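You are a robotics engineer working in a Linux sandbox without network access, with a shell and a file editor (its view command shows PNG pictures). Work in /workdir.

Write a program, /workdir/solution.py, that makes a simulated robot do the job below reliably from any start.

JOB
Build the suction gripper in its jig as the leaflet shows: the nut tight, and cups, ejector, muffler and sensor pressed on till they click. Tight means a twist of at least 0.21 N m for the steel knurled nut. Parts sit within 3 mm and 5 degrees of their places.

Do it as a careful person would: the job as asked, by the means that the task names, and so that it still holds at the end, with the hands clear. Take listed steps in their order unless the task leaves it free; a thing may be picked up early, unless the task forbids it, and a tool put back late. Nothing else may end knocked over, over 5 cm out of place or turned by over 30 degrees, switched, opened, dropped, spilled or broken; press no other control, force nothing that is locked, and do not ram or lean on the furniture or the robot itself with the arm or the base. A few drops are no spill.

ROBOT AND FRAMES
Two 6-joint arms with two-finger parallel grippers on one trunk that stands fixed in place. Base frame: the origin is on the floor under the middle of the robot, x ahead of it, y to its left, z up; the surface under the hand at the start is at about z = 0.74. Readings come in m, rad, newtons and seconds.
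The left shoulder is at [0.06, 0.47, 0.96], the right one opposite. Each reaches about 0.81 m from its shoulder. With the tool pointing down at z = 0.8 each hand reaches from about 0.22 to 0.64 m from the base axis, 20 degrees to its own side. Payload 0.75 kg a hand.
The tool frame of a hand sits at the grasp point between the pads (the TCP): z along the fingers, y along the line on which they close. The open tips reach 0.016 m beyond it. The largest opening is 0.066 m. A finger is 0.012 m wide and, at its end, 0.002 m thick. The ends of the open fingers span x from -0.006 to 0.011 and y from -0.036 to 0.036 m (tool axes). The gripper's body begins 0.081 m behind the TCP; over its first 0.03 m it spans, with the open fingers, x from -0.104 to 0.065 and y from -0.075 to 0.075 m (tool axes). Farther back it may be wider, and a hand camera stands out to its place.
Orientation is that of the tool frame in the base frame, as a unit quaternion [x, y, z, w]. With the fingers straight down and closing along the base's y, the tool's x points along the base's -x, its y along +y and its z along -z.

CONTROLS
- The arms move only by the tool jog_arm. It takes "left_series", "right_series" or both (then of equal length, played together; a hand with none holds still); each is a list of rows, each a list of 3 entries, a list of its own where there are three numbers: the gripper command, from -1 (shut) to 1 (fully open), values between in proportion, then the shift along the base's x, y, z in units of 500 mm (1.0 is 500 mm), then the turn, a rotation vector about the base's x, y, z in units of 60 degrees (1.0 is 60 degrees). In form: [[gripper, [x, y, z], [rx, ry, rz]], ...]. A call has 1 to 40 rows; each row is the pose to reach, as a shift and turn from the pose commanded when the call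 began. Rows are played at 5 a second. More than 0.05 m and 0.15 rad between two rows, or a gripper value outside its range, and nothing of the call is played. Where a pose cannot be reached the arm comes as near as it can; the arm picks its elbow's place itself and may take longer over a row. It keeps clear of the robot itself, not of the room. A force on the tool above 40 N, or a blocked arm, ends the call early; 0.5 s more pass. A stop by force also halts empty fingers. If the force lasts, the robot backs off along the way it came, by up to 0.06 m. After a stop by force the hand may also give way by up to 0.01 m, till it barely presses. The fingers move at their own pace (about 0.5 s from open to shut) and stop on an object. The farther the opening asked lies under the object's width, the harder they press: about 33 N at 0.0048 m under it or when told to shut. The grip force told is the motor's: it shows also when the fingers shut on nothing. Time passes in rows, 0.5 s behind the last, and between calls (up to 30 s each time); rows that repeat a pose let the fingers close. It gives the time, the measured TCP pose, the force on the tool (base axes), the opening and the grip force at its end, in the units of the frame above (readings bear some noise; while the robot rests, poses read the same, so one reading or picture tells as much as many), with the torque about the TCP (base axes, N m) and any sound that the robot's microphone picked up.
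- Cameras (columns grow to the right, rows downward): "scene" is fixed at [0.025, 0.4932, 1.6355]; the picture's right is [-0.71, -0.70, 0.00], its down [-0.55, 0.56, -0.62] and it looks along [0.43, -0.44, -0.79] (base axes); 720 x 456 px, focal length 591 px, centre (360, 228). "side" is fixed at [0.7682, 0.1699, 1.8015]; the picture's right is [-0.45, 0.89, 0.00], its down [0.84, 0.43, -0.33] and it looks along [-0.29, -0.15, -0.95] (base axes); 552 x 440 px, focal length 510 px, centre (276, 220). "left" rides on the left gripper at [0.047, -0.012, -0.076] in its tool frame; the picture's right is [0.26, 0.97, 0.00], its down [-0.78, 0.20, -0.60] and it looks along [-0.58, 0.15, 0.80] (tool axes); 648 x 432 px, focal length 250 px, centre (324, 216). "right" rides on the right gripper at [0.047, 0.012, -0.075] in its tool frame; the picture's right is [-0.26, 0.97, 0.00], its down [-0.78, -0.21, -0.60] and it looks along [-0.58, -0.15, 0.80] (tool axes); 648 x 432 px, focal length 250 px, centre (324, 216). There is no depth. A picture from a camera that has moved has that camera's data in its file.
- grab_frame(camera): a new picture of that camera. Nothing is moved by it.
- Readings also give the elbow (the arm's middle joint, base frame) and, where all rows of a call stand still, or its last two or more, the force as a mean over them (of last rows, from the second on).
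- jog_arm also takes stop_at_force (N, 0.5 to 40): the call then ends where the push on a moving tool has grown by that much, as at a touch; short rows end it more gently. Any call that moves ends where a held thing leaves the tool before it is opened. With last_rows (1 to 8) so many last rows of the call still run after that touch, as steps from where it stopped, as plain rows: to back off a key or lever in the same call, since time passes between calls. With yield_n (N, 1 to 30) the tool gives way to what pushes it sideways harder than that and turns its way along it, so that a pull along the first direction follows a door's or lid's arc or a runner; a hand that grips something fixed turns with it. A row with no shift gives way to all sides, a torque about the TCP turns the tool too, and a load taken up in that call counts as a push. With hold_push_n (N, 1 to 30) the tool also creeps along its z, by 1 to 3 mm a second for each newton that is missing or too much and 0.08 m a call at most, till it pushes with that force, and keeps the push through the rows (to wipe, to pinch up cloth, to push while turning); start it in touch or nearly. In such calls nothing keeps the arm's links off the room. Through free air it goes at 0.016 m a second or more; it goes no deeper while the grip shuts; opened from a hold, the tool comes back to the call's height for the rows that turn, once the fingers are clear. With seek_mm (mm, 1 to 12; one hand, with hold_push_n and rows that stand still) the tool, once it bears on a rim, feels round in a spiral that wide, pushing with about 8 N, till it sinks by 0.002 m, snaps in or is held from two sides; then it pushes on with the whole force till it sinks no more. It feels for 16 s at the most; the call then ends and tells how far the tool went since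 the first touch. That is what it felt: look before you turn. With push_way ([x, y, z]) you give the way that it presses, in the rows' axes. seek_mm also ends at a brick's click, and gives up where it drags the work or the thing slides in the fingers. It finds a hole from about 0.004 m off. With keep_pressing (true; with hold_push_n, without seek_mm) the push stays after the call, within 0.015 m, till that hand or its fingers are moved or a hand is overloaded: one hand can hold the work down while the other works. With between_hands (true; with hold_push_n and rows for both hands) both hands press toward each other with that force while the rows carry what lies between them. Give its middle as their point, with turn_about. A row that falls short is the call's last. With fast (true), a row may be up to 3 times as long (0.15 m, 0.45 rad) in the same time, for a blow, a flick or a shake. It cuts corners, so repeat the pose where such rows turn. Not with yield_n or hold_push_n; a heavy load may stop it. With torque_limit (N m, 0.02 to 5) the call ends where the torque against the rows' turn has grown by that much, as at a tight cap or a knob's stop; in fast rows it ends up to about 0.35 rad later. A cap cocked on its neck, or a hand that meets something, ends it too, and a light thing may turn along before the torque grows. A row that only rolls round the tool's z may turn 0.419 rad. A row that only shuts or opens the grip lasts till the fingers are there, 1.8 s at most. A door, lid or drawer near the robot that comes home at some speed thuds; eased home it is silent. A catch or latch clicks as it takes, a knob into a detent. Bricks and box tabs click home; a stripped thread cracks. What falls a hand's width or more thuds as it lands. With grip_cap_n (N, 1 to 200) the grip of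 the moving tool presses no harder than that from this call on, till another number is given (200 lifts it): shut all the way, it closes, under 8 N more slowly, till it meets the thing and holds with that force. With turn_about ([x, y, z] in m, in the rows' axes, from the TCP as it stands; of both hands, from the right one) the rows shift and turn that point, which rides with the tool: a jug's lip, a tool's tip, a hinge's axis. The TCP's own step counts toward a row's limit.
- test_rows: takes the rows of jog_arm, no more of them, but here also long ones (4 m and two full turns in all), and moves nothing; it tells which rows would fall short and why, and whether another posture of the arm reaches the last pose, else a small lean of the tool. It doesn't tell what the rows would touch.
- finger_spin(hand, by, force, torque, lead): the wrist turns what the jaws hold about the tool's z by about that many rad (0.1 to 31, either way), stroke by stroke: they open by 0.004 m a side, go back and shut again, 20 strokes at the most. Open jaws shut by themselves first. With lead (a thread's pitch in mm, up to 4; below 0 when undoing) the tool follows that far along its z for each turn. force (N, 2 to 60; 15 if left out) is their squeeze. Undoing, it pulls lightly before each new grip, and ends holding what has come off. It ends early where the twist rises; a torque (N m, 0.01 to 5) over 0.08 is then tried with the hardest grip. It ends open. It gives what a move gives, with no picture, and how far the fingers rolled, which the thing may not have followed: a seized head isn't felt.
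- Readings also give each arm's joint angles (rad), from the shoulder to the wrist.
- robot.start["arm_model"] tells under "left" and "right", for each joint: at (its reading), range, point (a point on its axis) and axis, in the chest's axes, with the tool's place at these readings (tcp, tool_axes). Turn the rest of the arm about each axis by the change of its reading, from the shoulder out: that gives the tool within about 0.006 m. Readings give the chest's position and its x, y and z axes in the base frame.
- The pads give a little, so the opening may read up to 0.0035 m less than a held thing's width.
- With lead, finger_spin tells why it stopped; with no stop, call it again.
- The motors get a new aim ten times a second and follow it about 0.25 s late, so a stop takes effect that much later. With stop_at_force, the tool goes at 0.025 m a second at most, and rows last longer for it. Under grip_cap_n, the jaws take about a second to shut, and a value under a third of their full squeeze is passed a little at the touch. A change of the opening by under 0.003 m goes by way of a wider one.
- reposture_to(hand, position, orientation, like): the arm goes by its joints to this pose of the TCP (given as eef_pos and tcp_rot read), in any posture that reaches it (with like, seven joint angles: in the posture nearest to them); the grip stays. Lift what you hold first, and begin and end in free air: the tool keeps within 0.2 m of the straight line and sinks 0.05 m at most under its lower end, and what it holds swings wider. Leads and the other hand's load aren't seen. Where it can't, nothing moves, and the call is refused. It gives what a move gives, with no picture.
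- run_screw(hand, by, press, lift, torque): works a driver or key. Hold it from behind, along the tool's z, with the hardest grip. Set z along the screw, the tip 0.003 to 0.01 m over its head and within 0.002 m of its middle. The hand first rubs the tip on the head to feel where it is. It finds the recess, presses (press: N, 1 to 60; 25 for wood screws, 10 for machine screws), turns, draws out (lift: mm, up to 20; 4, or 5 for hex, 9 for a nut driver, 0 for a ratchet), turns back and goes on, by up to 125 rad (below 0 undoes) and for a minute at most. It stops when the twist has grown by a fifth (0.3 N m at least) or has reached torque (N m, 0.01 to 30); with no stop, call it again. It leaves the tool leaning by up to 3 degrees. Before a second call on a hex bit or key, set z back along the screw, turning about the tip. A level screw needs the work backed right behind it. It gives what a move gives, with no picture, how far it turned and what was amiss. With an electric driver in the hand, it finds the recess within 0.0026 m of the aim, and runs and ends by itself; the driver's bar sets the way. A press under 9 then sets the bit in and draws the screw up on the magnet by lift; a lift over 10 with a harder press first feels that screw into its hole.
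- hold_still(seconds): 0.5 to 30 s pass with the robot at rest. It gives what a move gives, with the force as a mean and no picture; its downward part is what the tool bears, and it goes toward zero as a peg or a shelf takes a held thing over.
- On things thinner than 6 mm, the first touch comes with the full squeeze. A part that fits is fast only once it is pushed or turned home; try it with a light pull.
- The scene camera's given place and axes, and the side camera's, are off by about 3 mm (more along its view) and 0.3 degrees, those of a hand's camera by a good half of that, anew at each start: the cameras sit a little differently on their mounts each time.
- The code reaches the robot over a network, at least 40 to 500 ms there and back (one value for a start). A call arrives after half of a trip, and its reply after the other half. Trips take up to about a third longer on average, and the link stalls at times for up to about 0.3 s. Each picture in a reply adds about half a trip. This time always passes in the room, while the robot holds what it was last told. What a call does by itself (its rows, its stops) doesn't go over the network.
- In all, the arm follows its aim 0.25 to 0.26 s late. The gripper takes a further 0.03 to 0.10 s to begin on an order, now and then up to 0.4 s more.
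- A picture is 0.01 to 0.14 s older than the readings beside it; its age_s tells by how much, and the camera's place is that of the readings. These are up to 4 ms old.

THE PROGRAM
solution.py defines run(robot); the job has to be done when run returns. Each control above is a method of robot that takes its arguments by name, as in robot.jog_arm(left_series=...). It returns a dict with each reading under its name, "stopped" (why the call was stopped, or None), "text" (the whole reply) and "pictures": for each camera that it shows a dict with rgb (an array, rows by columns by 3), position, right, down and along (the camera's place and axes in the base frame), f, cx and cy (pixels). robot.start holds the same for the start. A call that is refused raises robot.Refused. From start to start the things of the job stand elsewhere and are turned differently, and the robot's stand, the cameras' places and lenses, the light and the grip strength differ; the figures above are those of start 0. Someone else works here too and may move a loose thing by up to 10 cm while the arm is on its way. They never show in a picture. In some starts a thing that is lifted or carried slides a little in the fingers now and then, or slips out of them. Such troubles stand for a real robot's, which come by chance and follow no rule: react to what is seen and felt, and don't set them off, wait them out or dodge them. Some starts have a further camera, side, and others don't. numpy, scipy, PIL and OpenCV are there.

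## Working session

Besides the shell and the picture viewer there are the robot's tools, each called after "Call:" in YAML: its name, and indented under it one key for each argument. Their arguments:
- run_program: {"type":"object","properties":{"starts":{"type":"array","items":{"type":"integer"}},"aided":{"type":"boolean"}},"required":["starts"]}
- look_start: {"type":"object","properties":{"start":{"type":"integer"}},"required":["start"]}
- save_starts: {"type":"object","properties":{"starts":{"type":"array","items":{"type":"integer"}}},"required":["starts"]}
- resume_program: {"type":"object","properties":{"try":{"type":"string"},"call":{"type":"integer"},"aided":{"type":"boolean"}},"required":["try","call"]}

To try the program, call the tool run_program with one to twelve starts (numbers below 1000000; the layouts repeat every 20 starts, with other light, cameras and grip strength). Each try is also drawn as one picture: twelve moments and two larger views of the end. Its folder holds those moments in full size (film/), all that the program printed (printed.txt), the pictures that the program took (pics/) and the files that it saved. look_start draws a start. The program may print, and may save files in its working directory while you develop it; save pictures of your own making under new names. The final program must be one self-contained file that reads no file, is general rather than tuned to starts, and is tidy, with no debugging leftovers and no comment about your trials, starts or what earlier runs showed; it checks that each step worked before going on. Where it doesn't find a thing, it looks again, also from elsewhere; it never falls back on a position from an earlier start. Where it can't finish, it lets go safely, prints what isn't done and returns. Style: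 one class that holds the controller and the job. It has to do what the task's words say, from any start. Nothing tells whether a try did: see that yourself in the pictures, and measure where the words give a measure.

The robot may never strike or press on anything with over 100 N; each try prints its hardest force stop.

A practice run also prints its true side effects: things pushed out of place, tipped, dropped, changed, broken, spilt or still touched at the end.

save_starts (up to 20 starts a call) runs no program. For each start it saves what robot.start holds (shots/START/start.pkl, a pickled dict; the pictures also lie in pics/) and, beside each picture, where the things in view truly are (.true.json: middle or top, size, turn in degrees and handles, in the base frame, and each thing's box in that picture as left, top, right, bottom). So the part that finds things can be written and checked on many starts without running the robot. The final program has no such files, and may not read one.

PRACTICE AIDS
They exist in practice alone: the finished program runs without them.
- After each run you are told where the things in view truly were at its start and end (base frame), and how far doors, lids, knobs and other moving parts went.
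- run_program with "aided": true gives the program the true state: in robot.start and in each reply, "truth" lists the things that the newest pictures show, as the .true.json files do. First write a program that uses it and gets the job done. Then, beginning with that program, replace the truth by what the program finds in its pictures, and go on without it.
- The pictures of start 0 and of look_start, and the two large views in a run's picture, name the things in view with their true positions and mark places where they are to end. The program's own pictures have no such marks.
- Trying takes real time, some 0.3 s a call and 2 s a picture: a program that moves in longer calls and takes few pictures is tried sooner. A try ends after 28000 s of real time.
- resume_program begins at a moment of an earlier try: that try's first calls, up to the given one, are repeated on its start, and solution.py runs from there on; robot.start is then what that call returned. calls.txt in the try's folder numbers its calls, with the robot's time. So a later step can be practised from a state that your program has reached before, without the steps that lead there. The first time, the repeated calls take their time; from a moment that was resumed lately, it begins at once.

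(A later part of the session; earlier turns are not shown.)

```bash
cd /workdir && wc -l src/* tools/* && cat src/a_head.py src/b_arm.py
```

```text
    88 src/a_head.py
   115 src/b_arm.py
   340 src/c_vision.py
   140 src/d_shapes.py
   130 src/e_search.py
   501 src/f_builder.py
    50 tools/base.py
     6 tools/build.py
    19 tools/dev.py
    86 tools/devtail.py
    60 tools/dimfit.py
    55 tools/fing.py
    68 tools/fit_all.py
    21 tools/fit_jig.py
    56 tools/fit_tip.py
    14 tools/geo.py
    20 tools/kin.py
    10 tools/mont.py
    16 tools/plot.py
    16 tools/start_hands.pkl
    13 tools/truthw.py
  1824 total
"""Builds the suction gripper in its jig, in the order of the leaflet.

The arms are soft and their readings are off by degrees, so every grasp and every insertion is steered by the
hand's own camera: models of the jig and the parts are fitted to the edges in its pictures.
"""
from types import SimpleNamespace

import cv2
import numpy as np
from scipy.spatial import ConvexHull
from scipy.spatial.transform import Rotation

MM = 1e-3
DEG = np.pi / 180
UP = np.array([0.0, 0.0, 1.0])


# ---------------------------------------------------------------- poses (4 x 4 matrices)

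def rot_x(a):
    return np.array([[1, 0, 0], [0, np.cos(a), -np.sin(a)], [0, np.sin(a), np.cos(a)]])


def rot_y(a):
    return np.array([[np.cos(a), 0, np.sin(a)], [0, 1, 0], [-np.sin(a), 0, np.cos(a)]])


def rot_z(a):
    return np.array([[np.cos(a), -np.sin(a), 0], [np.sin(a), np.cos(a), 0], [0, 0, 1]])


def pose(position=(0, 0, 0), axes=None):
    T = np.eye(4)
    T[:3, 3] = position
    if axes is not None:
        T[:3, :3] = axes
    return T


def upright(position, yaw=0.0):
    return pose(position, rot_z(yaw))


def inverse(T):
    return pose(-T[:3, :3].T @ T[:3, 3], T[:3, :3].T)


def moved(T, points):
    return np.asarray(points) @ T[:3, :3].T + T[:3, 3]


def shifted(T, shift):
    return pose(T[:3, 3] + shift, T[:3, :3])


def rotation_vector(R):
    return Rotation.from_matrix(R).as_rotvec()


def twist_pose(twist):
    return pose(twist[:3], Rotation.from_rotvec(twist[3:]).as_matrix())


def twist_between(A, B):
    """Shift and turn from pose A to pose B, in A's axes."""
    D = inverse(A) @ B
    return np.r_[D[:3, 3], rotation_vector(D[:3, :3])]


def yaw_of(T):
    return np.arctan2(T[1, 0] - T[0, 1], T[0, 0] + T[1, 1])


def lean_of(T):
    return np.arccos(np.clip(T[2, 2], -1, 1))


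def wrapped(angle, period=2 * np.pi):
    return (angle + period / 2) % period - period / 2


def unit(v):
    return v / (np.linalg.norm(v, axis=-1, keepdims=True) + 1e-12)


def spread(shift_mm, turn_deg):
    """Covariance of a pose from its standard deviations: one number or three for each."""
    return np.diag(np.r_[np.ones(3) * shift_mm * MM, np.ones(3) * turn_deg * DEG] ** 2)


# ---------------------------------------------------------------- an arm, in the base's axes from its shoulder

UPPER_ARM, FOREARM, HAND = np.array([0.05955, 0.0, 0.3]), 0.3, 0.1998
JOINT_RANGE = np.array([[-3.0, -1.8, 0.05, -3.0, -1.8, -3.0], [3.0, 1.2, 3.0, 3.0, 2.15, 3.0]])
STIFFNESS = np.array([43.0, 265.0, 227.0, 78.0, 37.0, 10.4])
JOINT_SIGNS = {"left": np.array([-1, 1, 1, -1, 1, -1]), "right": np.ones(6)}
SHOULDERS = {"left": np.array([0.06, 0.47, 0.0]), "right": np.array([0.06, -0.47, 0.0])}
GRIP_POINT = np.array([4.0, 0.0, 11.0]) * MM


def arm_pose(q):
    upper = rot_z(q[0]) @ rot_y(q[1])
    fore = upper @ rot_y(q[2] - np.pi / 2)
    axes = fore @ rot_x(q[3]) @ rot_y(q[4]) @ rot_x(q[5]) @ rot_y(np.pi / 2)
    return pose(upper @ UPPER_ARM + FOREARM * fore[:, 0] + HAND * axes[:, 2], axes)


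def wrist_place(T):
    return T[:3, 3] - HAND * T[:3, 2]


def arm_joints(T, roll=0.0):
    """The joint angles for a tool pose; of the wrist's two postures the one nearer to the given forearm roll."""
    wrist, upper = wrist_place(T), np.linalg.norm(UPPER_ARM)
    crook = np.arctan2(UPPER_ARM[0], UPPER_ARM[2])
    bend = np.arccos(np.clip((wrist @ wrist - upper ** 2 - FOREARM ** 2) / (2 * upper * FOREARM), -1, 1))
    waist = np.arctan2(wrist[1], wrist[0])
    shoulder = (np.arctan2(np.hypot(wrist[0], wrist[1]), wrist[2]) - crook
                - np.arctan2(FOREARM * np.sin(bend), upper + FOREARM * np.cos(bend)))
    M = (rot_z(waist) @ rot_y(shoulder + bend + crook - np.pi / 2)).T @ T[:3, :3] @ rot_y(-np.pi / 2)
    q = np.array([waist, shoulder, bend + crook, np.arctan2(M[1, 0], -M[2, 0]), np.arccos(np.clip(M[0, 0], -1, 1)),
                  np.arctan2(M[0, 1], M[0, 2])])
    if abs(wrapped(q[3] - roll)) > np.pi / 2:
        q[3:] = wrapped(q[3] + np.pi), -q[4], wrapped(q[5] + np.pi)
    return q


def slopes_of(function, x):
    """How a pose shifts and turns (in its own axes) with each of the numbers that it depends on."""
    T = function(x)
    return np.array([twist_between(T, function(x + 1e-5 * step)) for step in np.eye(len(x))]).T / 1e-5


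def weight_levers(q):
    """How far the weight that the shoulder, the elbow and the wrist's pitch bear stands out from them (m)."""
    elbow = (rot_y(q[1]) @ UPPER_ARM)[0]
    wrist = FOREARM * np.sin(q[1] + q[2])
    hand = rot_y(q[1] + q[2] - np.pi / 2) @ rot_x(q[3]) @ rot_y(q[4])
    return np.array([0, 0.9 * elbow + 0.55 * wrist + 0.025 * hand[0, 0], 0.55 * wrist + 0.025 * hand[0, 0], 0,
                     0.1 * (hand[0, 0] * hand[1, 1] - hand[1, 0] * hand[0, 1]), 0])


def hand_pose(point, heading, tilt):
    """The hand with its grip on a point, the jaws closing level, the fingers leaning toward the heading."""
    axes = rot_z(heading) @ rot_y(np.pi - tilt)
    return pose(point - axes @ GRIP_POINT, axes)


def camera_mount(side):
    mirror = 1 if side == "left" else -1
    axes = rot_z(-mirror * 14.87 * DEG) @ rot_y(-36.63 * DEG) @ rot_z(np.pi / 2)
    return pose(np.array([47.0, -12.5 * mirror, -75.0]) * MM, axes)


# What the readings leave out: the joints' zeros and their bending under weight, the stand's place against the jig,
# and two twists of the hand, one that stays and one that comes and goes with the posture.
ERROR_SPREAD = np.r_[0.014, 0.014, 0.02, 0.035, 0.03, 0.04, 0.02, 0.04, 0.1, 0.015, 0.015, 0.002, 2.5 * DEG,
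                     [1 * MM] * 3, [0.2 * DEG] * 3, [1 * MM] * 3, [0.25 * DEG] * 3]
PASSING = slice(19, 25)
WORK_MIDDLE = np.array([0.53, 0.0, 0.0])


def stand_of(arm, errors):
    return upright(WORK_MIDDLE + errors[9:12], errors[12]) @ pose(arm.shoulder - WORK_MIDDLE)


def joint_errors(q, errors):
    return errors[:6] + weight_levers(q) * np.r_[0, errors[6:8], 0, errors[8], 0]


def true_pose(arm, q, errors=None):
    errors = arm.errors if errors is None else errors
    return stand_of(arm, errors) @ arm_pose(q + joint_errors(q, errors)) @ twist_pose(errors[13:19] + errors[PASSING])


def from_shoulder(arm, T):
    twist = twist_pose(arm.errors[13:19] + arm.errors[PASSING])
    return inverse(stand_of(arm, arm.errors)) @ T @ inverse(twist)


def joints_for(arm, T, roll=0.0):
    """The readings at which the hand truly has this pose."""
    q = arm_joints(from_shoulder(arm, T), roll)
    return q - joint_errors(q - joint_errors(q, arm.errors), arm.errors)


def stretch_of(arm, q):
    return np.linalg.norm(wrist_place(arm_pose(q)))


def sag_of(q):
    """How far the resting joints lie beyond their aim when friction holds none of their load."""
    return weight_levers(q) * np.array([0, 0.028, 0.04, 0, 0.03, 0])


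def drag_of(q):
    """How far the aim must lead a joint to keep it moving against its friction."""
    return np.array([0.003, 0.008, 0.005, 0.004, 0.005, 0.003]) + weight_levers(q) * np.array([0, 0.032, 0, 0, 0, 0])


def backed_off(T, distance):
    """The hand drawn back midway between straight up and along its fingers, which keeps the grip point in view."""
    return shifted(T, distance * unit(UP - T[:3, 2]))
```

```bash
cd /workdir && cat src/c_vision.py src/d_shapes.py
```

```text
# ---------------------------------------------------------------- convex solids, given in mm

COLOURS = {
    "mat": (62, 90, 90), "plate": (100, 100, 106), "black": (26, 26, 32), "tray": (56, 54, 58),
    "orange": (160, 76, 38), "red": (140, 40, 45), "blue": (50, 95, 150), "yellow": (165, 140, 50),
    "white": (200, 200, 195), "alloy": (118, 118, 118), "steel": (110, 110, 110), "hole": (40, 40, 40),
    "room": (120, 130, 130), "finger": (40, 40, 45),
}
STUFF = {name: k for k, name in enumerate(COLOURS)}
RGB = np.array(list(COLOURS.values()), float)
VIVID = np.isin(list(COLOURS), ["orange", "red", "blue", "yellow"])
FICKLE = np.isin(list(COLOURS), ["steel", "hole", "room"])


def solid(corners, stuff, points=(), steps=(), lathe=None):
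    """A convex solid with samples of its sharp edges; a turned one also has an outline that moves with the view."""
    corners = np.asarray(corners, float) * MM
    planes = np.unique(ConvexHull(corners).equations.round(7), axis=0)
    middle = (corners.min(0) + corners.max(0)) / 2
    return SimpleNamespace(planes=planes, corners=corners, middle=middle, stuff=STUFF[stuff], lathe=lathe,
                           radius=np.linalg.norm(corners - middle, axis=1).max(),
                           points=np.reshape(points, (-1, 3)) * MM, steps=np.reshape(steps, (-1, 3)) * MM)


def block(x, y, z, stuff, foot=True):
    """A box between the given limits. A thin one is a mark; it and one without a foot show only their top."""
    ring = [(x[0], y[0]), (x[1], y[0]), (x[1], y[1]), (x[0], y[1])]
    low, high = ([np.array([*c, level], float) for c in ring] for level in z)
    lines = [(high[k], high[k - 1]) for k in range(4)]
    if foot and z[1] - z[0] > 1:
        lines += [(low[k], low[k - 1]) for k in range(4)] + list(zip(low, high))
    points, steps = [], []
    for a, b in lines:
        count = int(np.ceil(np.linalg.norm(b - a) ** 0.75 - 1e-6))
        points += [a + (b - a) * (k + 0.5) / count for k in range(count)]
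        steps += [(b - a) / count] * count
    return solid(low + high, stuff, points, steps)


def turned(profile, stuff, at=(0, 0), rims=True):
    """Solids turned about z from a profile of (height, radius) pairs."""
    solids = []
    for (z0, r0), (z1, r1) in zip(profile, profile[1:]):
        if z1 <= z0:
            continue
        angles = np.arange(24) * np.pi / 12
        corners = [(at[0] + r * np.cos(a), at[1] + r * np.sin(a), z) for z, r in ((z0, r0), (z1, r1)) for a in angles]
        points, steps = [], []
        for z, r in ([(z0, r0), (z1, r1)] if z1 - z0 > 0.5 else [(z1, r1)]) if rims else []:
            count = 8 * int(np.ceil(r ** 0.6 + 0.3))
            for a in (np.arange(count) + 0.5) * 2 * np.pi / count:
                points.append((at[0] + r * np.cos(a), at[1] + r * np.sin(a), z))
                steps.append(np.array([-np.sin(a), np.cos(a), 0]) * 2 * np.pi * r / count)
        lathe = np.array([*at, z0, r0, z1, r1]) * MM if z1 - z0 > 0.9 else None
        solids.append(solid(corners, stuff, points, steps, lathe))
    return solids


def disc(radius, z, stuff, at=(0, 0)):
    """A round mark or the mouth of a hole, on a face at height z."""
    return turned([(z - 0.1, radius), (z + 0.1, radius)], stuff, at)


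def outline(lathe, eye):
    """Samples of the two lines along which a cone's side turns away from the eye."""
    x, y, z0, r0, z1, r1 = lathe
    across = np.hypot(eye[0] - x, eye[1] - y) + 1e-9
    ratio = (r0 + (r1 - r0) * (eye[2] - z0) / (z1 - z0)) / across
    if abs(ratio) >= 1:
        return np.zeros((0, 3)), np.zeros((0, 3))
    count = int(np.ceil((z1 - z0) / (1.2 * MM) - 1e-6))
    points, steps = [], []
    for angle in np.arctan2(eye[1] - y, eye[0] - x) + np.arccos(ratio) * np.array([1, -1]):
        a = np.array([x + r0 * np.cos(angle), y + r0 * np.sin(angle), z0])
        b = np.array([x + r1 * np.cos(angle), y + r1 * np.sin(angle), z1])
        points.append(a + (b - a) * ((np.arange(count) + 0.5) / count)[:, None])
        steps.append(np.tile((b - a) / count, (count, 1)))
    return np.vstack(points), np.vstack(steps)


# ---------------------------------------------------------------- bodies and views

def body(shape, T, cov=None, parent=None, name=""):
    """Solids at a pose T in their parent's axes (or the room's), which is uncertain by cov in their own."""
    return SimpleNamespace(shape=shape, T=T, cov=cov, parent=parent, name=name)


def placed(thing):
    return thing.T if thing.parent is None else placed(thing.parent) @ thing.T


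def rides_on(thing, other):
    return thing is not None and (thing is other or rides_on(thing.parent, other))


def make_view(picture, camera):
    image = picture["rgb"].astype(np.float32)
    return SimpleNamespace(image=image, camera=camera, f=picture["f"], likeness=None,
                           centre=np.array([picture["cx"], picture["cy"]]) - 0.5,
                           light=cv2.GaussianBlur(image.mean(2), (0, 0), 3.0) + 0.25 * float(image.mean()))


def project(view, points):
    local = moved(inverse(placed(view.camera)), points)
    depth = np.maximum(local[..., 2:], 1e-4)
    return view.centre + view.f * local[..., :2] / depth, depth[..., 0]


def sight_lines(view, pixels):
    local = np.c_[(np.reshape(pixels, (-1, 2)) - view.centre) / view.f, np.ones(np.size(pixels) // 2)]
    return unit(local) @ placed(view.camera)[:3, :3].T


def on_level(view, pixels, z):
    eye, lines = placed(view.camera)[:3, 3], sight_lines(view, pixels)
    return eye + lines * ((z - eye[2]) / np.minimum(lines[:, 2], -1e-3))[:, None]


def inside(view, pixels, margin=4):
    height, width = view.image.shape[:2]
    return np.all((pixels > margin) & (pixels < [width - 1 - margin, height - 1 - margin]), axis=-1)


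def sample(image, pixels):
    grid = pixels.astype(np.float32)
    grid = grid if grid.ndim == 3 else grid[:, None]
    values = cv2.remap(image, grid, None, cv2.INTER_LINEAR, borderMode=cv2.BORDER_REPLICATE)
    return values if pixels.ndim == 3 else values[:, 0]


def cast(eye, lines, bodies):
    """Distance, stuff and surface normal of what each sight line meets first."""
    depth, normal = np.full(len(lines), np.inf), np.tile(UP, (len(lines), 1))
    near_mat = (lines[:, 2] < 0) & (np.hypot(lines[:, 0], lines[:, 1]) * (eye[2] - 0.74) < -0.22 * lines[:, 2])
    stuff = np.where(near_mat | (lines[:, 2] < -0.5), STUFF["mat"], STUFF["room"])
    for thing in bodies:
        T = placed(thing)
        origin, local = moved(inverse(T), eye), lines @ T[:3, :3]
        for part in thing.shape:
            offset = part.middle - origin
            near = np.flatnonzero(offset @ offset - (local @ offset) ** 2 < part.radius ** 2)
            if len(near) == 0:
                continue
            slope = local[near] @ part.planes[:, :3].T
            reach = -(part.planes[:, :3] @ origin + part.planes[:, 3]) / np.where(slope == 0, 1e-12, slope)
            entries = np.where(slope < 0, reach, -np.inf)
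            entry = entries.max(1)
            hit = (entry > 0) & (entry < np.where(slope >= 0, reach, np.inf).min(1)) & (entry < depth[near])
            depth[near[hit]], stuff[near[hit]] = entry[hit], part.stuff
            normal[near[hit]] = part.planes[entries[hit].argmax(1), :3] @ T[:3, :3].T
    return depth, stuff, normal


def edge_pixels(view, edges):
    """Where the edge samples lie in the room and in the picture, their normals there, and their lengths."""
    points, ends = np.empty((2, len(edges.points), 3))
    for k, thing in enumerate(edges.bodies):
        own, T = edges.owner == k, placed(thing)
        points[own], ends[own] = moved(T, edges.points[own]), moved(T, edges.points[own] + 0.1 * edges.steps[own])
    pixels = project(view, points)[0]
    along = (project(view, ends)[0] - pixels) * 10
    return points, pixels, unit(along)[:, ::-1] * [1, -1], np.linalg.norm(along, axis=1)


def keep_edges(edges, chosen):
    for key, value in vars(edges).items():
        if isinstance(value, np.ndarray):
            setattr(edges, key, value[chosen])


def visible_edges(view, bodies, others):
    """The edges of the bodies that should show, each with the change of colour to expect across it."""
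    eye = placed(view.camera)[:3, 3]
    found = []
    for k, thing in enumerate(bodies):
        local_eye = moved(inverse(placed(thing)), eye)
        for part in thing.shape:
            found.append((part.points, part.steps, k))
            if part.lathe is not None:
                found.append((*outline(part.lathe, local_eye), k))
    edges = SimpleNamespace(bodies=bodies, points=np.vstack([f[0] for f in found]),
                            steps=np.vstack([f[1] for f in found]),
                            owner=np.concatenate([np.full(len(f[0]), f[2]) for f in found]))
    points, pixels, _, _ = edge_pixels(view, edges)
    keep_edges(edges, inside(view, pixels) & (project(view, points)[1] > 0.02))
    scene = list(bodies) + [b for b in others if not any(b is own for own in bodies)]
    points = edge_pixels(view, edges)[0]
    keep_edges(edges, cast(eye, unit(points - eye), scene)[0] > np.linalg.norm(points - eye, axis=1) - 0.8 * MM)
    points, pixels, normals, lengths = edge_pixels(view, edges)
    sides = [cast(eye, sight_lines(view, pixels + side * normals), scene) for side in (-0.9, 0.9, -2.5, 2.5)]
    (depth_a, a, normal_a), (depth_b, b, normal_b) = sides[:2]
    crease = (np.sum(normal_a * normal_b, 1) < 0.6) | (np.abs(np.minimum(depth_a, 9) - np.minimum(depth_b, 9)) > 0.012)
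    change = RGB[b] - RGB[a]
    vivid = VIVID[a] | VIVID[b]
    change -= change.mean(1, keepdims=True) * np.where(vivid | (np.abs(change.mean(1)) < 42), 0.92, 0.0)[:, None]
    grey_pair = ~vivid & (np.ptp(change, axis=1) < 10) & (np.abs(change.mean(1)) < 10)
    darkest = (a == STUFF["black"]) | (b == STUFF["black"])
    change[darkest & ~vivid] = np.where(a == STUFF["black"], 1.0, -1.0)[darkest & ~vivid, None]
    edges.signed = (a != b) & (vivid | darkest | ~(FICKLE[a] | FICKLE[b] | grey_pair))
    edges.filter = np.where(edges.signed[:, None], unit(change), 3 ** -0.5)
    crowded = (sides[2][1] != a) | (sides[3][1] != b)
    edges.weight = np.minimum(lengths / 3, 1) * np.where(a == b, 0.3, 1) * np.where(crowded, 0.4, 1)
    edges.outer = a != b
    distance = np.linalg.norm(points - eye, axis=1)
    by_finger = np.any([(side[1] == STUFF["finger"]) & ((side[0] < distance) | ~vivid) for side in sides], axis=0)
    keep_edges(edges, ((a != b) | (crease & (a != STUFF["black"]))) & ~by_finger)
    return edges


def contrast(edges, slopes, light):
    """How strongly the colour slopes (samples x places x rgb) look like the expected edges."""
    along = np.einsum("npc,nc->np", slopes, edges.filter)
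    return np.where(edges.signed[:, None], along, np.linalg.norm(slopes, axis=2)) / light


def pixel_jacobian(view, edges, points, free):
    """How the samples move in the picture (samples x 2 x 6 per free body) as the free bodies shift and turn."""
    C = placed(view.camera)
    local = moved(inverse(C), points)
    lens = np.zeros((len(points), 2, 3))
    lens[:, 0, 0] = lens[:, 1, 1] = 1
    lens[:, :, 2] = -local[:, :2] / local[:, 2:]
    lens = (lens * (view.f / local[:, 2])[:, None, None]) @ C[:3, :3].T
    blocks = []
    for thing in free:
        T = placed(thing)
        sign = np.array([rides_on(b, thing) for b in edges.bodies], float)[edges.owner] - rides_on(view.camera, thing)
        shift = lens @ T[:3, :3] * sign[:, None, None]
        blocks += [shift, np.cross(moved(inverse(T), points)[:, None], shift)]
    return np.concatenate(blocks, axis=2)


def nearest_edges(view, edges, pixels, normals, doubt):
    """For each sample the offset (pixels, along its normal) and strength of the likeliest edge in the picture."""
    span = int(np.clip(np.ceil(2.5 * doubt.max()), 3, 14))
    offsets = np.arange(-span - 1, span + 1.1, 0.5)
    places = pixels[:, None] + offsets[:, None] * normals[:, None]
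    sideways = normals[:, None, ::-1] * [1, -1]
    profile = sum(sample(view.image, places + k * sideways) for k in (-1, 0, 1)) / 3
    strength = contrast(edges, (profile[:, 3:] - profile[:, :-3]) / 1.5, sample(view.light, pixels)[:, None])
    strength = (strength[:, 1:] + strength[:, :-1]) / 2
    before, here, after, offsets = strength[:, :-2], strength[:, 1:-1], strength[:, 2:], offsets[3:-3]
    merit = np.where((here >= before) & (here > after) & (here > 0), np.abs(here) ** 0.7, 0)
    merit = merit * np.exp(-0.5 * (offsets / doubt[:, None]) ** 2)
    rows, best = np.arange(len(pixels)), merit.argmax(1)
    before, here, after = before[rows, best], here[rows, best], after[rows, best]
    fine = np.clip(0.25 * (before - after) / np.minimum(before - 2 * here + after, -1e-9), -0.25, 0.25)
    return offsets[best] + fine, np.where(merit[rows, best] > 0, here, 0)


def prior_information(free):
    information = np.zeros((6 * len(free),) * 2)
    for k, thing in enumerate(free):
        information[6 * k:6 * k + 6, 6 * k:6 * k + 6] = np.linalg.inv(thing.cov + 1e-13 * np.eye(6))
    return information


def refine(sightings, free, priors, doubts):
    """Pulls the free bodies to where their edges lie on those of the pictures; gives the joint covariance."""
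    prior = prior_information(free)
    for doubt in doubts:
        hessian = prior.copy()
        pull = prior @ np.concatenate([twist_between(b.T, T) for b, T in zip(free, priors)])
        for view, edges in sightings:
            if len(edges.points) == 0:
                continue
            points, pixels, normals, _ = edge_pixels(view, edges)
            offset, strength = nearest_edges(view, edges, pixels, normals, np.full(len(pixels), doubt + 0.6))
            clear = strength ** 2 / (strength ** 2 + 0.035 ** 2) * inside(view, pixels, 2)
            weight = edges.weight * clear / (1 + (offset / doubt) ** 2) / max(1.2, doubt) ** 2
            J = np.einsum("nk,nkj->nj", normals, pixel_jacobian(view, edges, points, free))
            hessian += J.T @ (J * weight[:, None])
            pull += J.T @ (weight * offset)
            edges.offset, edges.match = offset, clear * np.exp(-0.5 * (offset / 0.9) ** 2)
        step = np.linalg.solve(hessian, pull)
        for k, thing in enumerate(free):
            thing.T = thing.T @ twist_pose(step[6 * k:6 * k + 6])
    return np.linalg.inv(hessian)


def coarse_guesses(view, edges, free, count):
    """The best few steps of the free bodies, from a grid over the ways in which their edges may be displaced."""
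    few = SimpleNamespace(**vars(edges))
    share = np.cumsum(edges.weight * np.where(edges.signed, 1, 0.5))
    keep_edges(few, np.searchsorted(share, (np.arange(220) + 0.5) / 220 * share[-1]))
    points, pixels, normals, _ = edge_pixels(view, few)
    root = np.linalg.cholesky(np.linalg.inv(prior_information(free)))
    J = pixel_jacobian(view, few, points, free) @ root
    _, sizes, ways = np.linalg.svd(np.einsum("nk,nkj->nj", normals, J) / np.sqrt(len(pixels)), full_matrices=False)
    pitch = 1.0
    while np.prod(2 * np.floor(2.8 * sizes[:4] / pitch) + 1) > 6000:
        pitch *= 1.15
    halves = np.floor(2.8 * sizes[:4] / pitch)
    axes = [np.arange(-n, n + 1) * pitch / max(size, 1e-9) for n, size in zip(halves, sizes)]
    grid = np.stack(np.meshgrid(*axes, indexing="ij"), -1).reshape(-1, 4)
    grid = grid[np.linalg.norm(grid, axis=1) < 3.3]
    blur = round(max(0.8, 0.6 * pitch), 1)
    smooth = cv2.GaussianBlur(view.image, (0, 0), blur)
    places = pixels[:, None] + np.einsum("nkj,gj->ngk", J @ ways[:4].T, grid)
    slopes = sum(sample(cv2.Sobel(smooth, cv2.CV_32F, 1 - k, k, scale=0.125), places) * normals[:, k, None, None]
                 for k in (0, 1))
    strength = contrast(few, slopes, sample(view.light, places)) * np.hypot(blur, 1) * inside(view, places, 1)
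    merit = np.tanh(np.maximum(strength, -0.02) / 0.12).mean(0) - 0.004 * np.sum(grid ** 2, 1)
    guesses = []
    while len(guesses) < count and merit.max() > -1:
        best = grid[merit.argmax()]
        guesses.append(root @ ways[:4].T @ best)
        merit[np.linalg.norm((grid - best) * sizes[:4], axis=1) < max(2.5, 1.8 * pitch)] = -1
    return guesses, pitch


def support(edges, thing=None):
    """The share of a body's expected outline that the picture bears out, and how much of it there is."""
    weight = edges.weight * np.where(edges.outer, 1, 0.3)
    if thing is not None:
        weight = weight * np.array([b is thing for b in edges.bodies])[edges.owner]
    total = weight.sum()
    return (float(weight @ edges.match / total) if total > 0 else 0.0), float(total)


def align(view, bodies, free, others, count=4):
    """Searches the free bodies' uncertainty for the poses at which the picture shows these bodies best."""
    priors = [b.T for b in free]
    edges = visible_edges(view, bodies, others)
    if edges.weight.sum() < 4:
        return 0.0
    guesses, pitch = coarse_guesses(view, edges, free, count)
    information, results = prior_information(free), []
    for guess in guesses:
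        for k, thing in enumerate(free):
            thing.T = priors[k] @ twist_pose(guess[6 * k:6 * k + 6])
        refine([(view, edges)], free, priors, np.geomspace(max(1.2, pitch), 0.7, 7))
        step = np.concatenate([twist_between(T, b.T) for b, T in zip(free, priors)])
        results.append((support(edges)[0] - 0.004 * step @ information @ step, [b.T for b in free]))
    merit, poses = max(results, key=lambda result: result[0])
    for thing, T in zip(free, poses):
        thing.T = T
    return merit


# ---------------------------------------------------------------- the things, in mm from the middle of their foot

TABLE = 0.74
STEM_PLACES = [(31, -90), (-31, -90), (48, 90), (-48, 90)]
TRAY_COLUMNS = (-82.5, -27.5, 27.5, 82.5)


def mark(x, y, z, stuff):
    return block(x, y, (z - 0.1, z + 0.1), stuff)


def slab(x, y, height, stuff):
    """A plate whose sides lie in shadow."""
    return [block((-x, x), (-y, y), (height - 0.5, height), stuff),
            block((0.3 - x, x - 0.3), (0.3 - y, y - 0.3), (0, height - 0.5), "hole", foot=False)]


def jig_shape():
    shape = slab(76, 122, 8, "plate") + [mark((-68, -56), (-35.2, 35.2), 8, "white")]
    for at in STEM_PLACES:
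        shape += turned([(8, 12.7), (29.2, 12.7)], "black", at)
    for side in (1, -1):
        for inner, z in ((15.6, (8, 14.3)), (17.1, (14.3, 15.8))):
            wall = sorted((side * inner, side * 23.25))
            shape += [block(wall, (-20, 20), z, "black"), block((-20, 20), wall, z, "black")]
        for y in (113, -113):
            shape += turned([(8, 4.1), (10.5, 4.1)], "steel", (side * 66.9, y))
    return shape


def tray_shape():
    rings = [turned([(8, 11.75), (14.1, 11.75)], "hole", (60, y))[0] for y in TRAY_COLUMNS]
    return slab(90, 114.5, 8, "tray") + rings


def frame_shape():
    shape = [block((-22, 22), (-76, 76), (0, 8), "orange"), block((-61, 61), (76, 104), (0, 8), "orange"),
             block((-44, 44), (-104, -76), (0, 8), "orange")] + disc(5.4, 8, "hole")
    for at in STEM_PLACES:
        shape += disc(4.5, 8, "hole", at)
    for y, stuff in ((52, "black"), (-52, "yellow")):
        shape.append(mark((-18, 18), (y - 11, y + 11), 8, stuff))
        for x, radius in ((-10, 3.6), (11, 2.6)):
            shape += turned([(8, radius), (13.8, radius), (15, radius - 1.2)], "steel", (x, y))
    return shape


def ejector_shape():
    return ([block((-19, 19), (-12, 12), (0, 25), "black"), mark((-15.2, -6.6), (-8.5, 8.5), 25, "white"),
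             block((-31, -19), (-5, 5), (11, 21), "finger", foot=False)])


def sensor_shape():
    return ([block((-17.5, 17.5), (-12.6, 12.6), (0, 23), "yellow"), mark((0, 12.3), (-9.7, 9.7), 23, "black")]
            + disc(2.5, 23.3, "hole", (-9.6, 5.9)) + disc(2.5, 23.3, "hole", (-9.6, -5.9)))


SHAPES = {
    "jig": jig_shape(),
    "tray": tray_shape(),
    "frame": frame_shape(),
    "ejector": ejector_shape(),
    "sensor": sensor_shape(),
    "holder": [block((-20, 20), (-20, 20), (0, 14), "black")],
    "flange": (turned([(8, 28), (18, 28), (18, 20), (32, 20)], "alloy")
               + turned([(32, 4.6), (52.5, 4.6), (54, 3.6)], "steel")),
    "stem": turned([(0, 8), (21, 8), (21, 3.9), (58.7, 3.9), (62, 2.4)], "steel"),
    "nut": turned([(0, 15.7), (15, 15.7)], "steel") + disc(5.4, 15, "hole"),
    "muffler": turned([(0, 7.8), (5, 7.8)], "black") + turned([(5, 7.8), (29.5, 7.8), (31, 6.3)], "white"),
    "sleeve": turned([(0, 8.9), (20, 8.9)], "red") + disc(4.3, 20, "hole"),
    "cup": turned([(0, 8.4), (13, 8.4), (15.9, 14), (18, 10), (23.9, 15), (26.4, 10), (31, 16), (32, 16)], "blue"),
}
BOSS = [block((-15, 15), (-15, 15), (0, 8), "alloy")]


# ---------------------------------------------------------------- the hand, in mm in the tool's axes

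FINGER = ([(-1.1, 0, 16), (8.5, 0, 16.2), (-1.1, 2.5, 15.7), (8.6, 2.5, 15.7), (-14, 3.4, -20), (16, 17.5, -20),
           (-29, 8, -63), (27, 8, -65), (-29, 20, -59), (25, 28, -54)],
          [(28.3, 8.5, -49), (28, 26, -47.6), (32.2, 8, -54), (28, 28, -54), (31.4, 8.3, -65), (28, 26, -60),
           (25, 8.4, -73), (13, 26, -72), (-22, 9, -76), (-22, 30, -76), (20.5, 7.6, -43), (18, 26, -46)])
FINGER_LINES = np.array([[(8.58, 2.52, 15.73), (15.92, 17.48, -20)], [(-1.07, -0.15, 15.94), (-13.98, 3.4, -20)],
                         [(8.36, -0.02, 16.19), (-1.07, -0.15, 15.94)]])


def fingers(opening):
    return [solid((np.array(part) + [0, opening / MM / 2, 0]) * [1, side, 1], "finger")
            for part in FINGER for side in (1, -1)]


def hand_body(side):
    """The rail, the wrist and the two camera mounts."""
    rail = [(x * w, y * reach, z) for w, reach in ((36, 25), (24, 75)) for x in (1, -1) for y in (1, -1)
            for z in (-79, -111)]
    eye = [(x, y * (1 if side == "right" else -1), z) for y in (0, 26)
           for x, z in ((65.5, -81), (51, -70.5), (36, -85), (55, -96))]
    return [solid(rail, "finger"), solid(eye, "finger"), block((-104, -30), (-24, 24), (-135, -82), "finger"),
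            block((-38, 38), (-38, 38), (-225, -111), "finger")]


def finger_edges(view, hand, opening):
    """Samples of the fingertips' straight edges, with their normals pointing off the finger."""
    sides = np.repeat([1, -1], 54)[:, None] * [0, 1, 0] + [1, 0, 1]
    shares = [(np.arange(count) + 0.7) / (count + 0.4) for count in (24, 24, 6)]
    points = np.vstack([a + (b - a) * share[:, None] for (a, b), share in zip(FINGER_LINES, shares)] * 2)
    steps = np.vstack([np.tile(b - a, (len(share), 1)) for (a, b), share in zip(FINGER_LINES, shares)] * 2)
    edges = SimpleNamespace(bodies=[hand], points=(points * MM + [0, opening / 2, 0]) * sides,
                            steps=steps * sides * MM / 24, owner=np.zeros(108, int), weight=np.ones(108),
                            filter=np.tile(unit(np.array([0.3, 1, 1])), (108, 1)), signed=np.ones(108, bool),
                            outer=np.ones(108, bool))
    _, pixels, normals, _ = edge_pixels(view, edges)
    cores = project(view, moved(placed(hand), np.array([3 * MM, opening / 2 + 5 * MM, -8 * MM]) * sides))[0]
    edges.steps *= np.sign(np.sum((pixels - cores) * normals, axis=1))[:, None]
    return edges


def skin(shape):
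    """Points all over the edges and tops of some solids."""
    points = []
    for part in shape:
        low, high = part.corners.min(0), part.corners.max(0)
        spans = [np.linspace(a, b, int((b - a) / (10 * MM)) + 2) for a, b in zip(low[:2], high[:2])]
        top = np.stack(np.meshgrid(*spans, [high[2]]), -1).reshape(-1, 3)
        points += [part.corners, top[depth_in(part, top) > -1e-5]]
    return np.vstack(points)


def depth_in(part, points):
    return -(points @ part.planes[:, :3].T + part.planes[:, 3]).max(1)


def gap_to(shape, T, cloud):
    """How far some solids at a pose stay from the table and from a cloud of points, up to 4 cm."""
    local, gap = moved(inverse(T), cloud), 0.04
    for part in shape:
        near = local[np.sum((local - part.middle) ** 2, axis=1) < (part.radius + gap) ** 2]
        gap = min(gap, moved(T, part.corners)[:, 2].min() - TABLE, -depth_in(part, near).max(initial=-1))
    return gap
```

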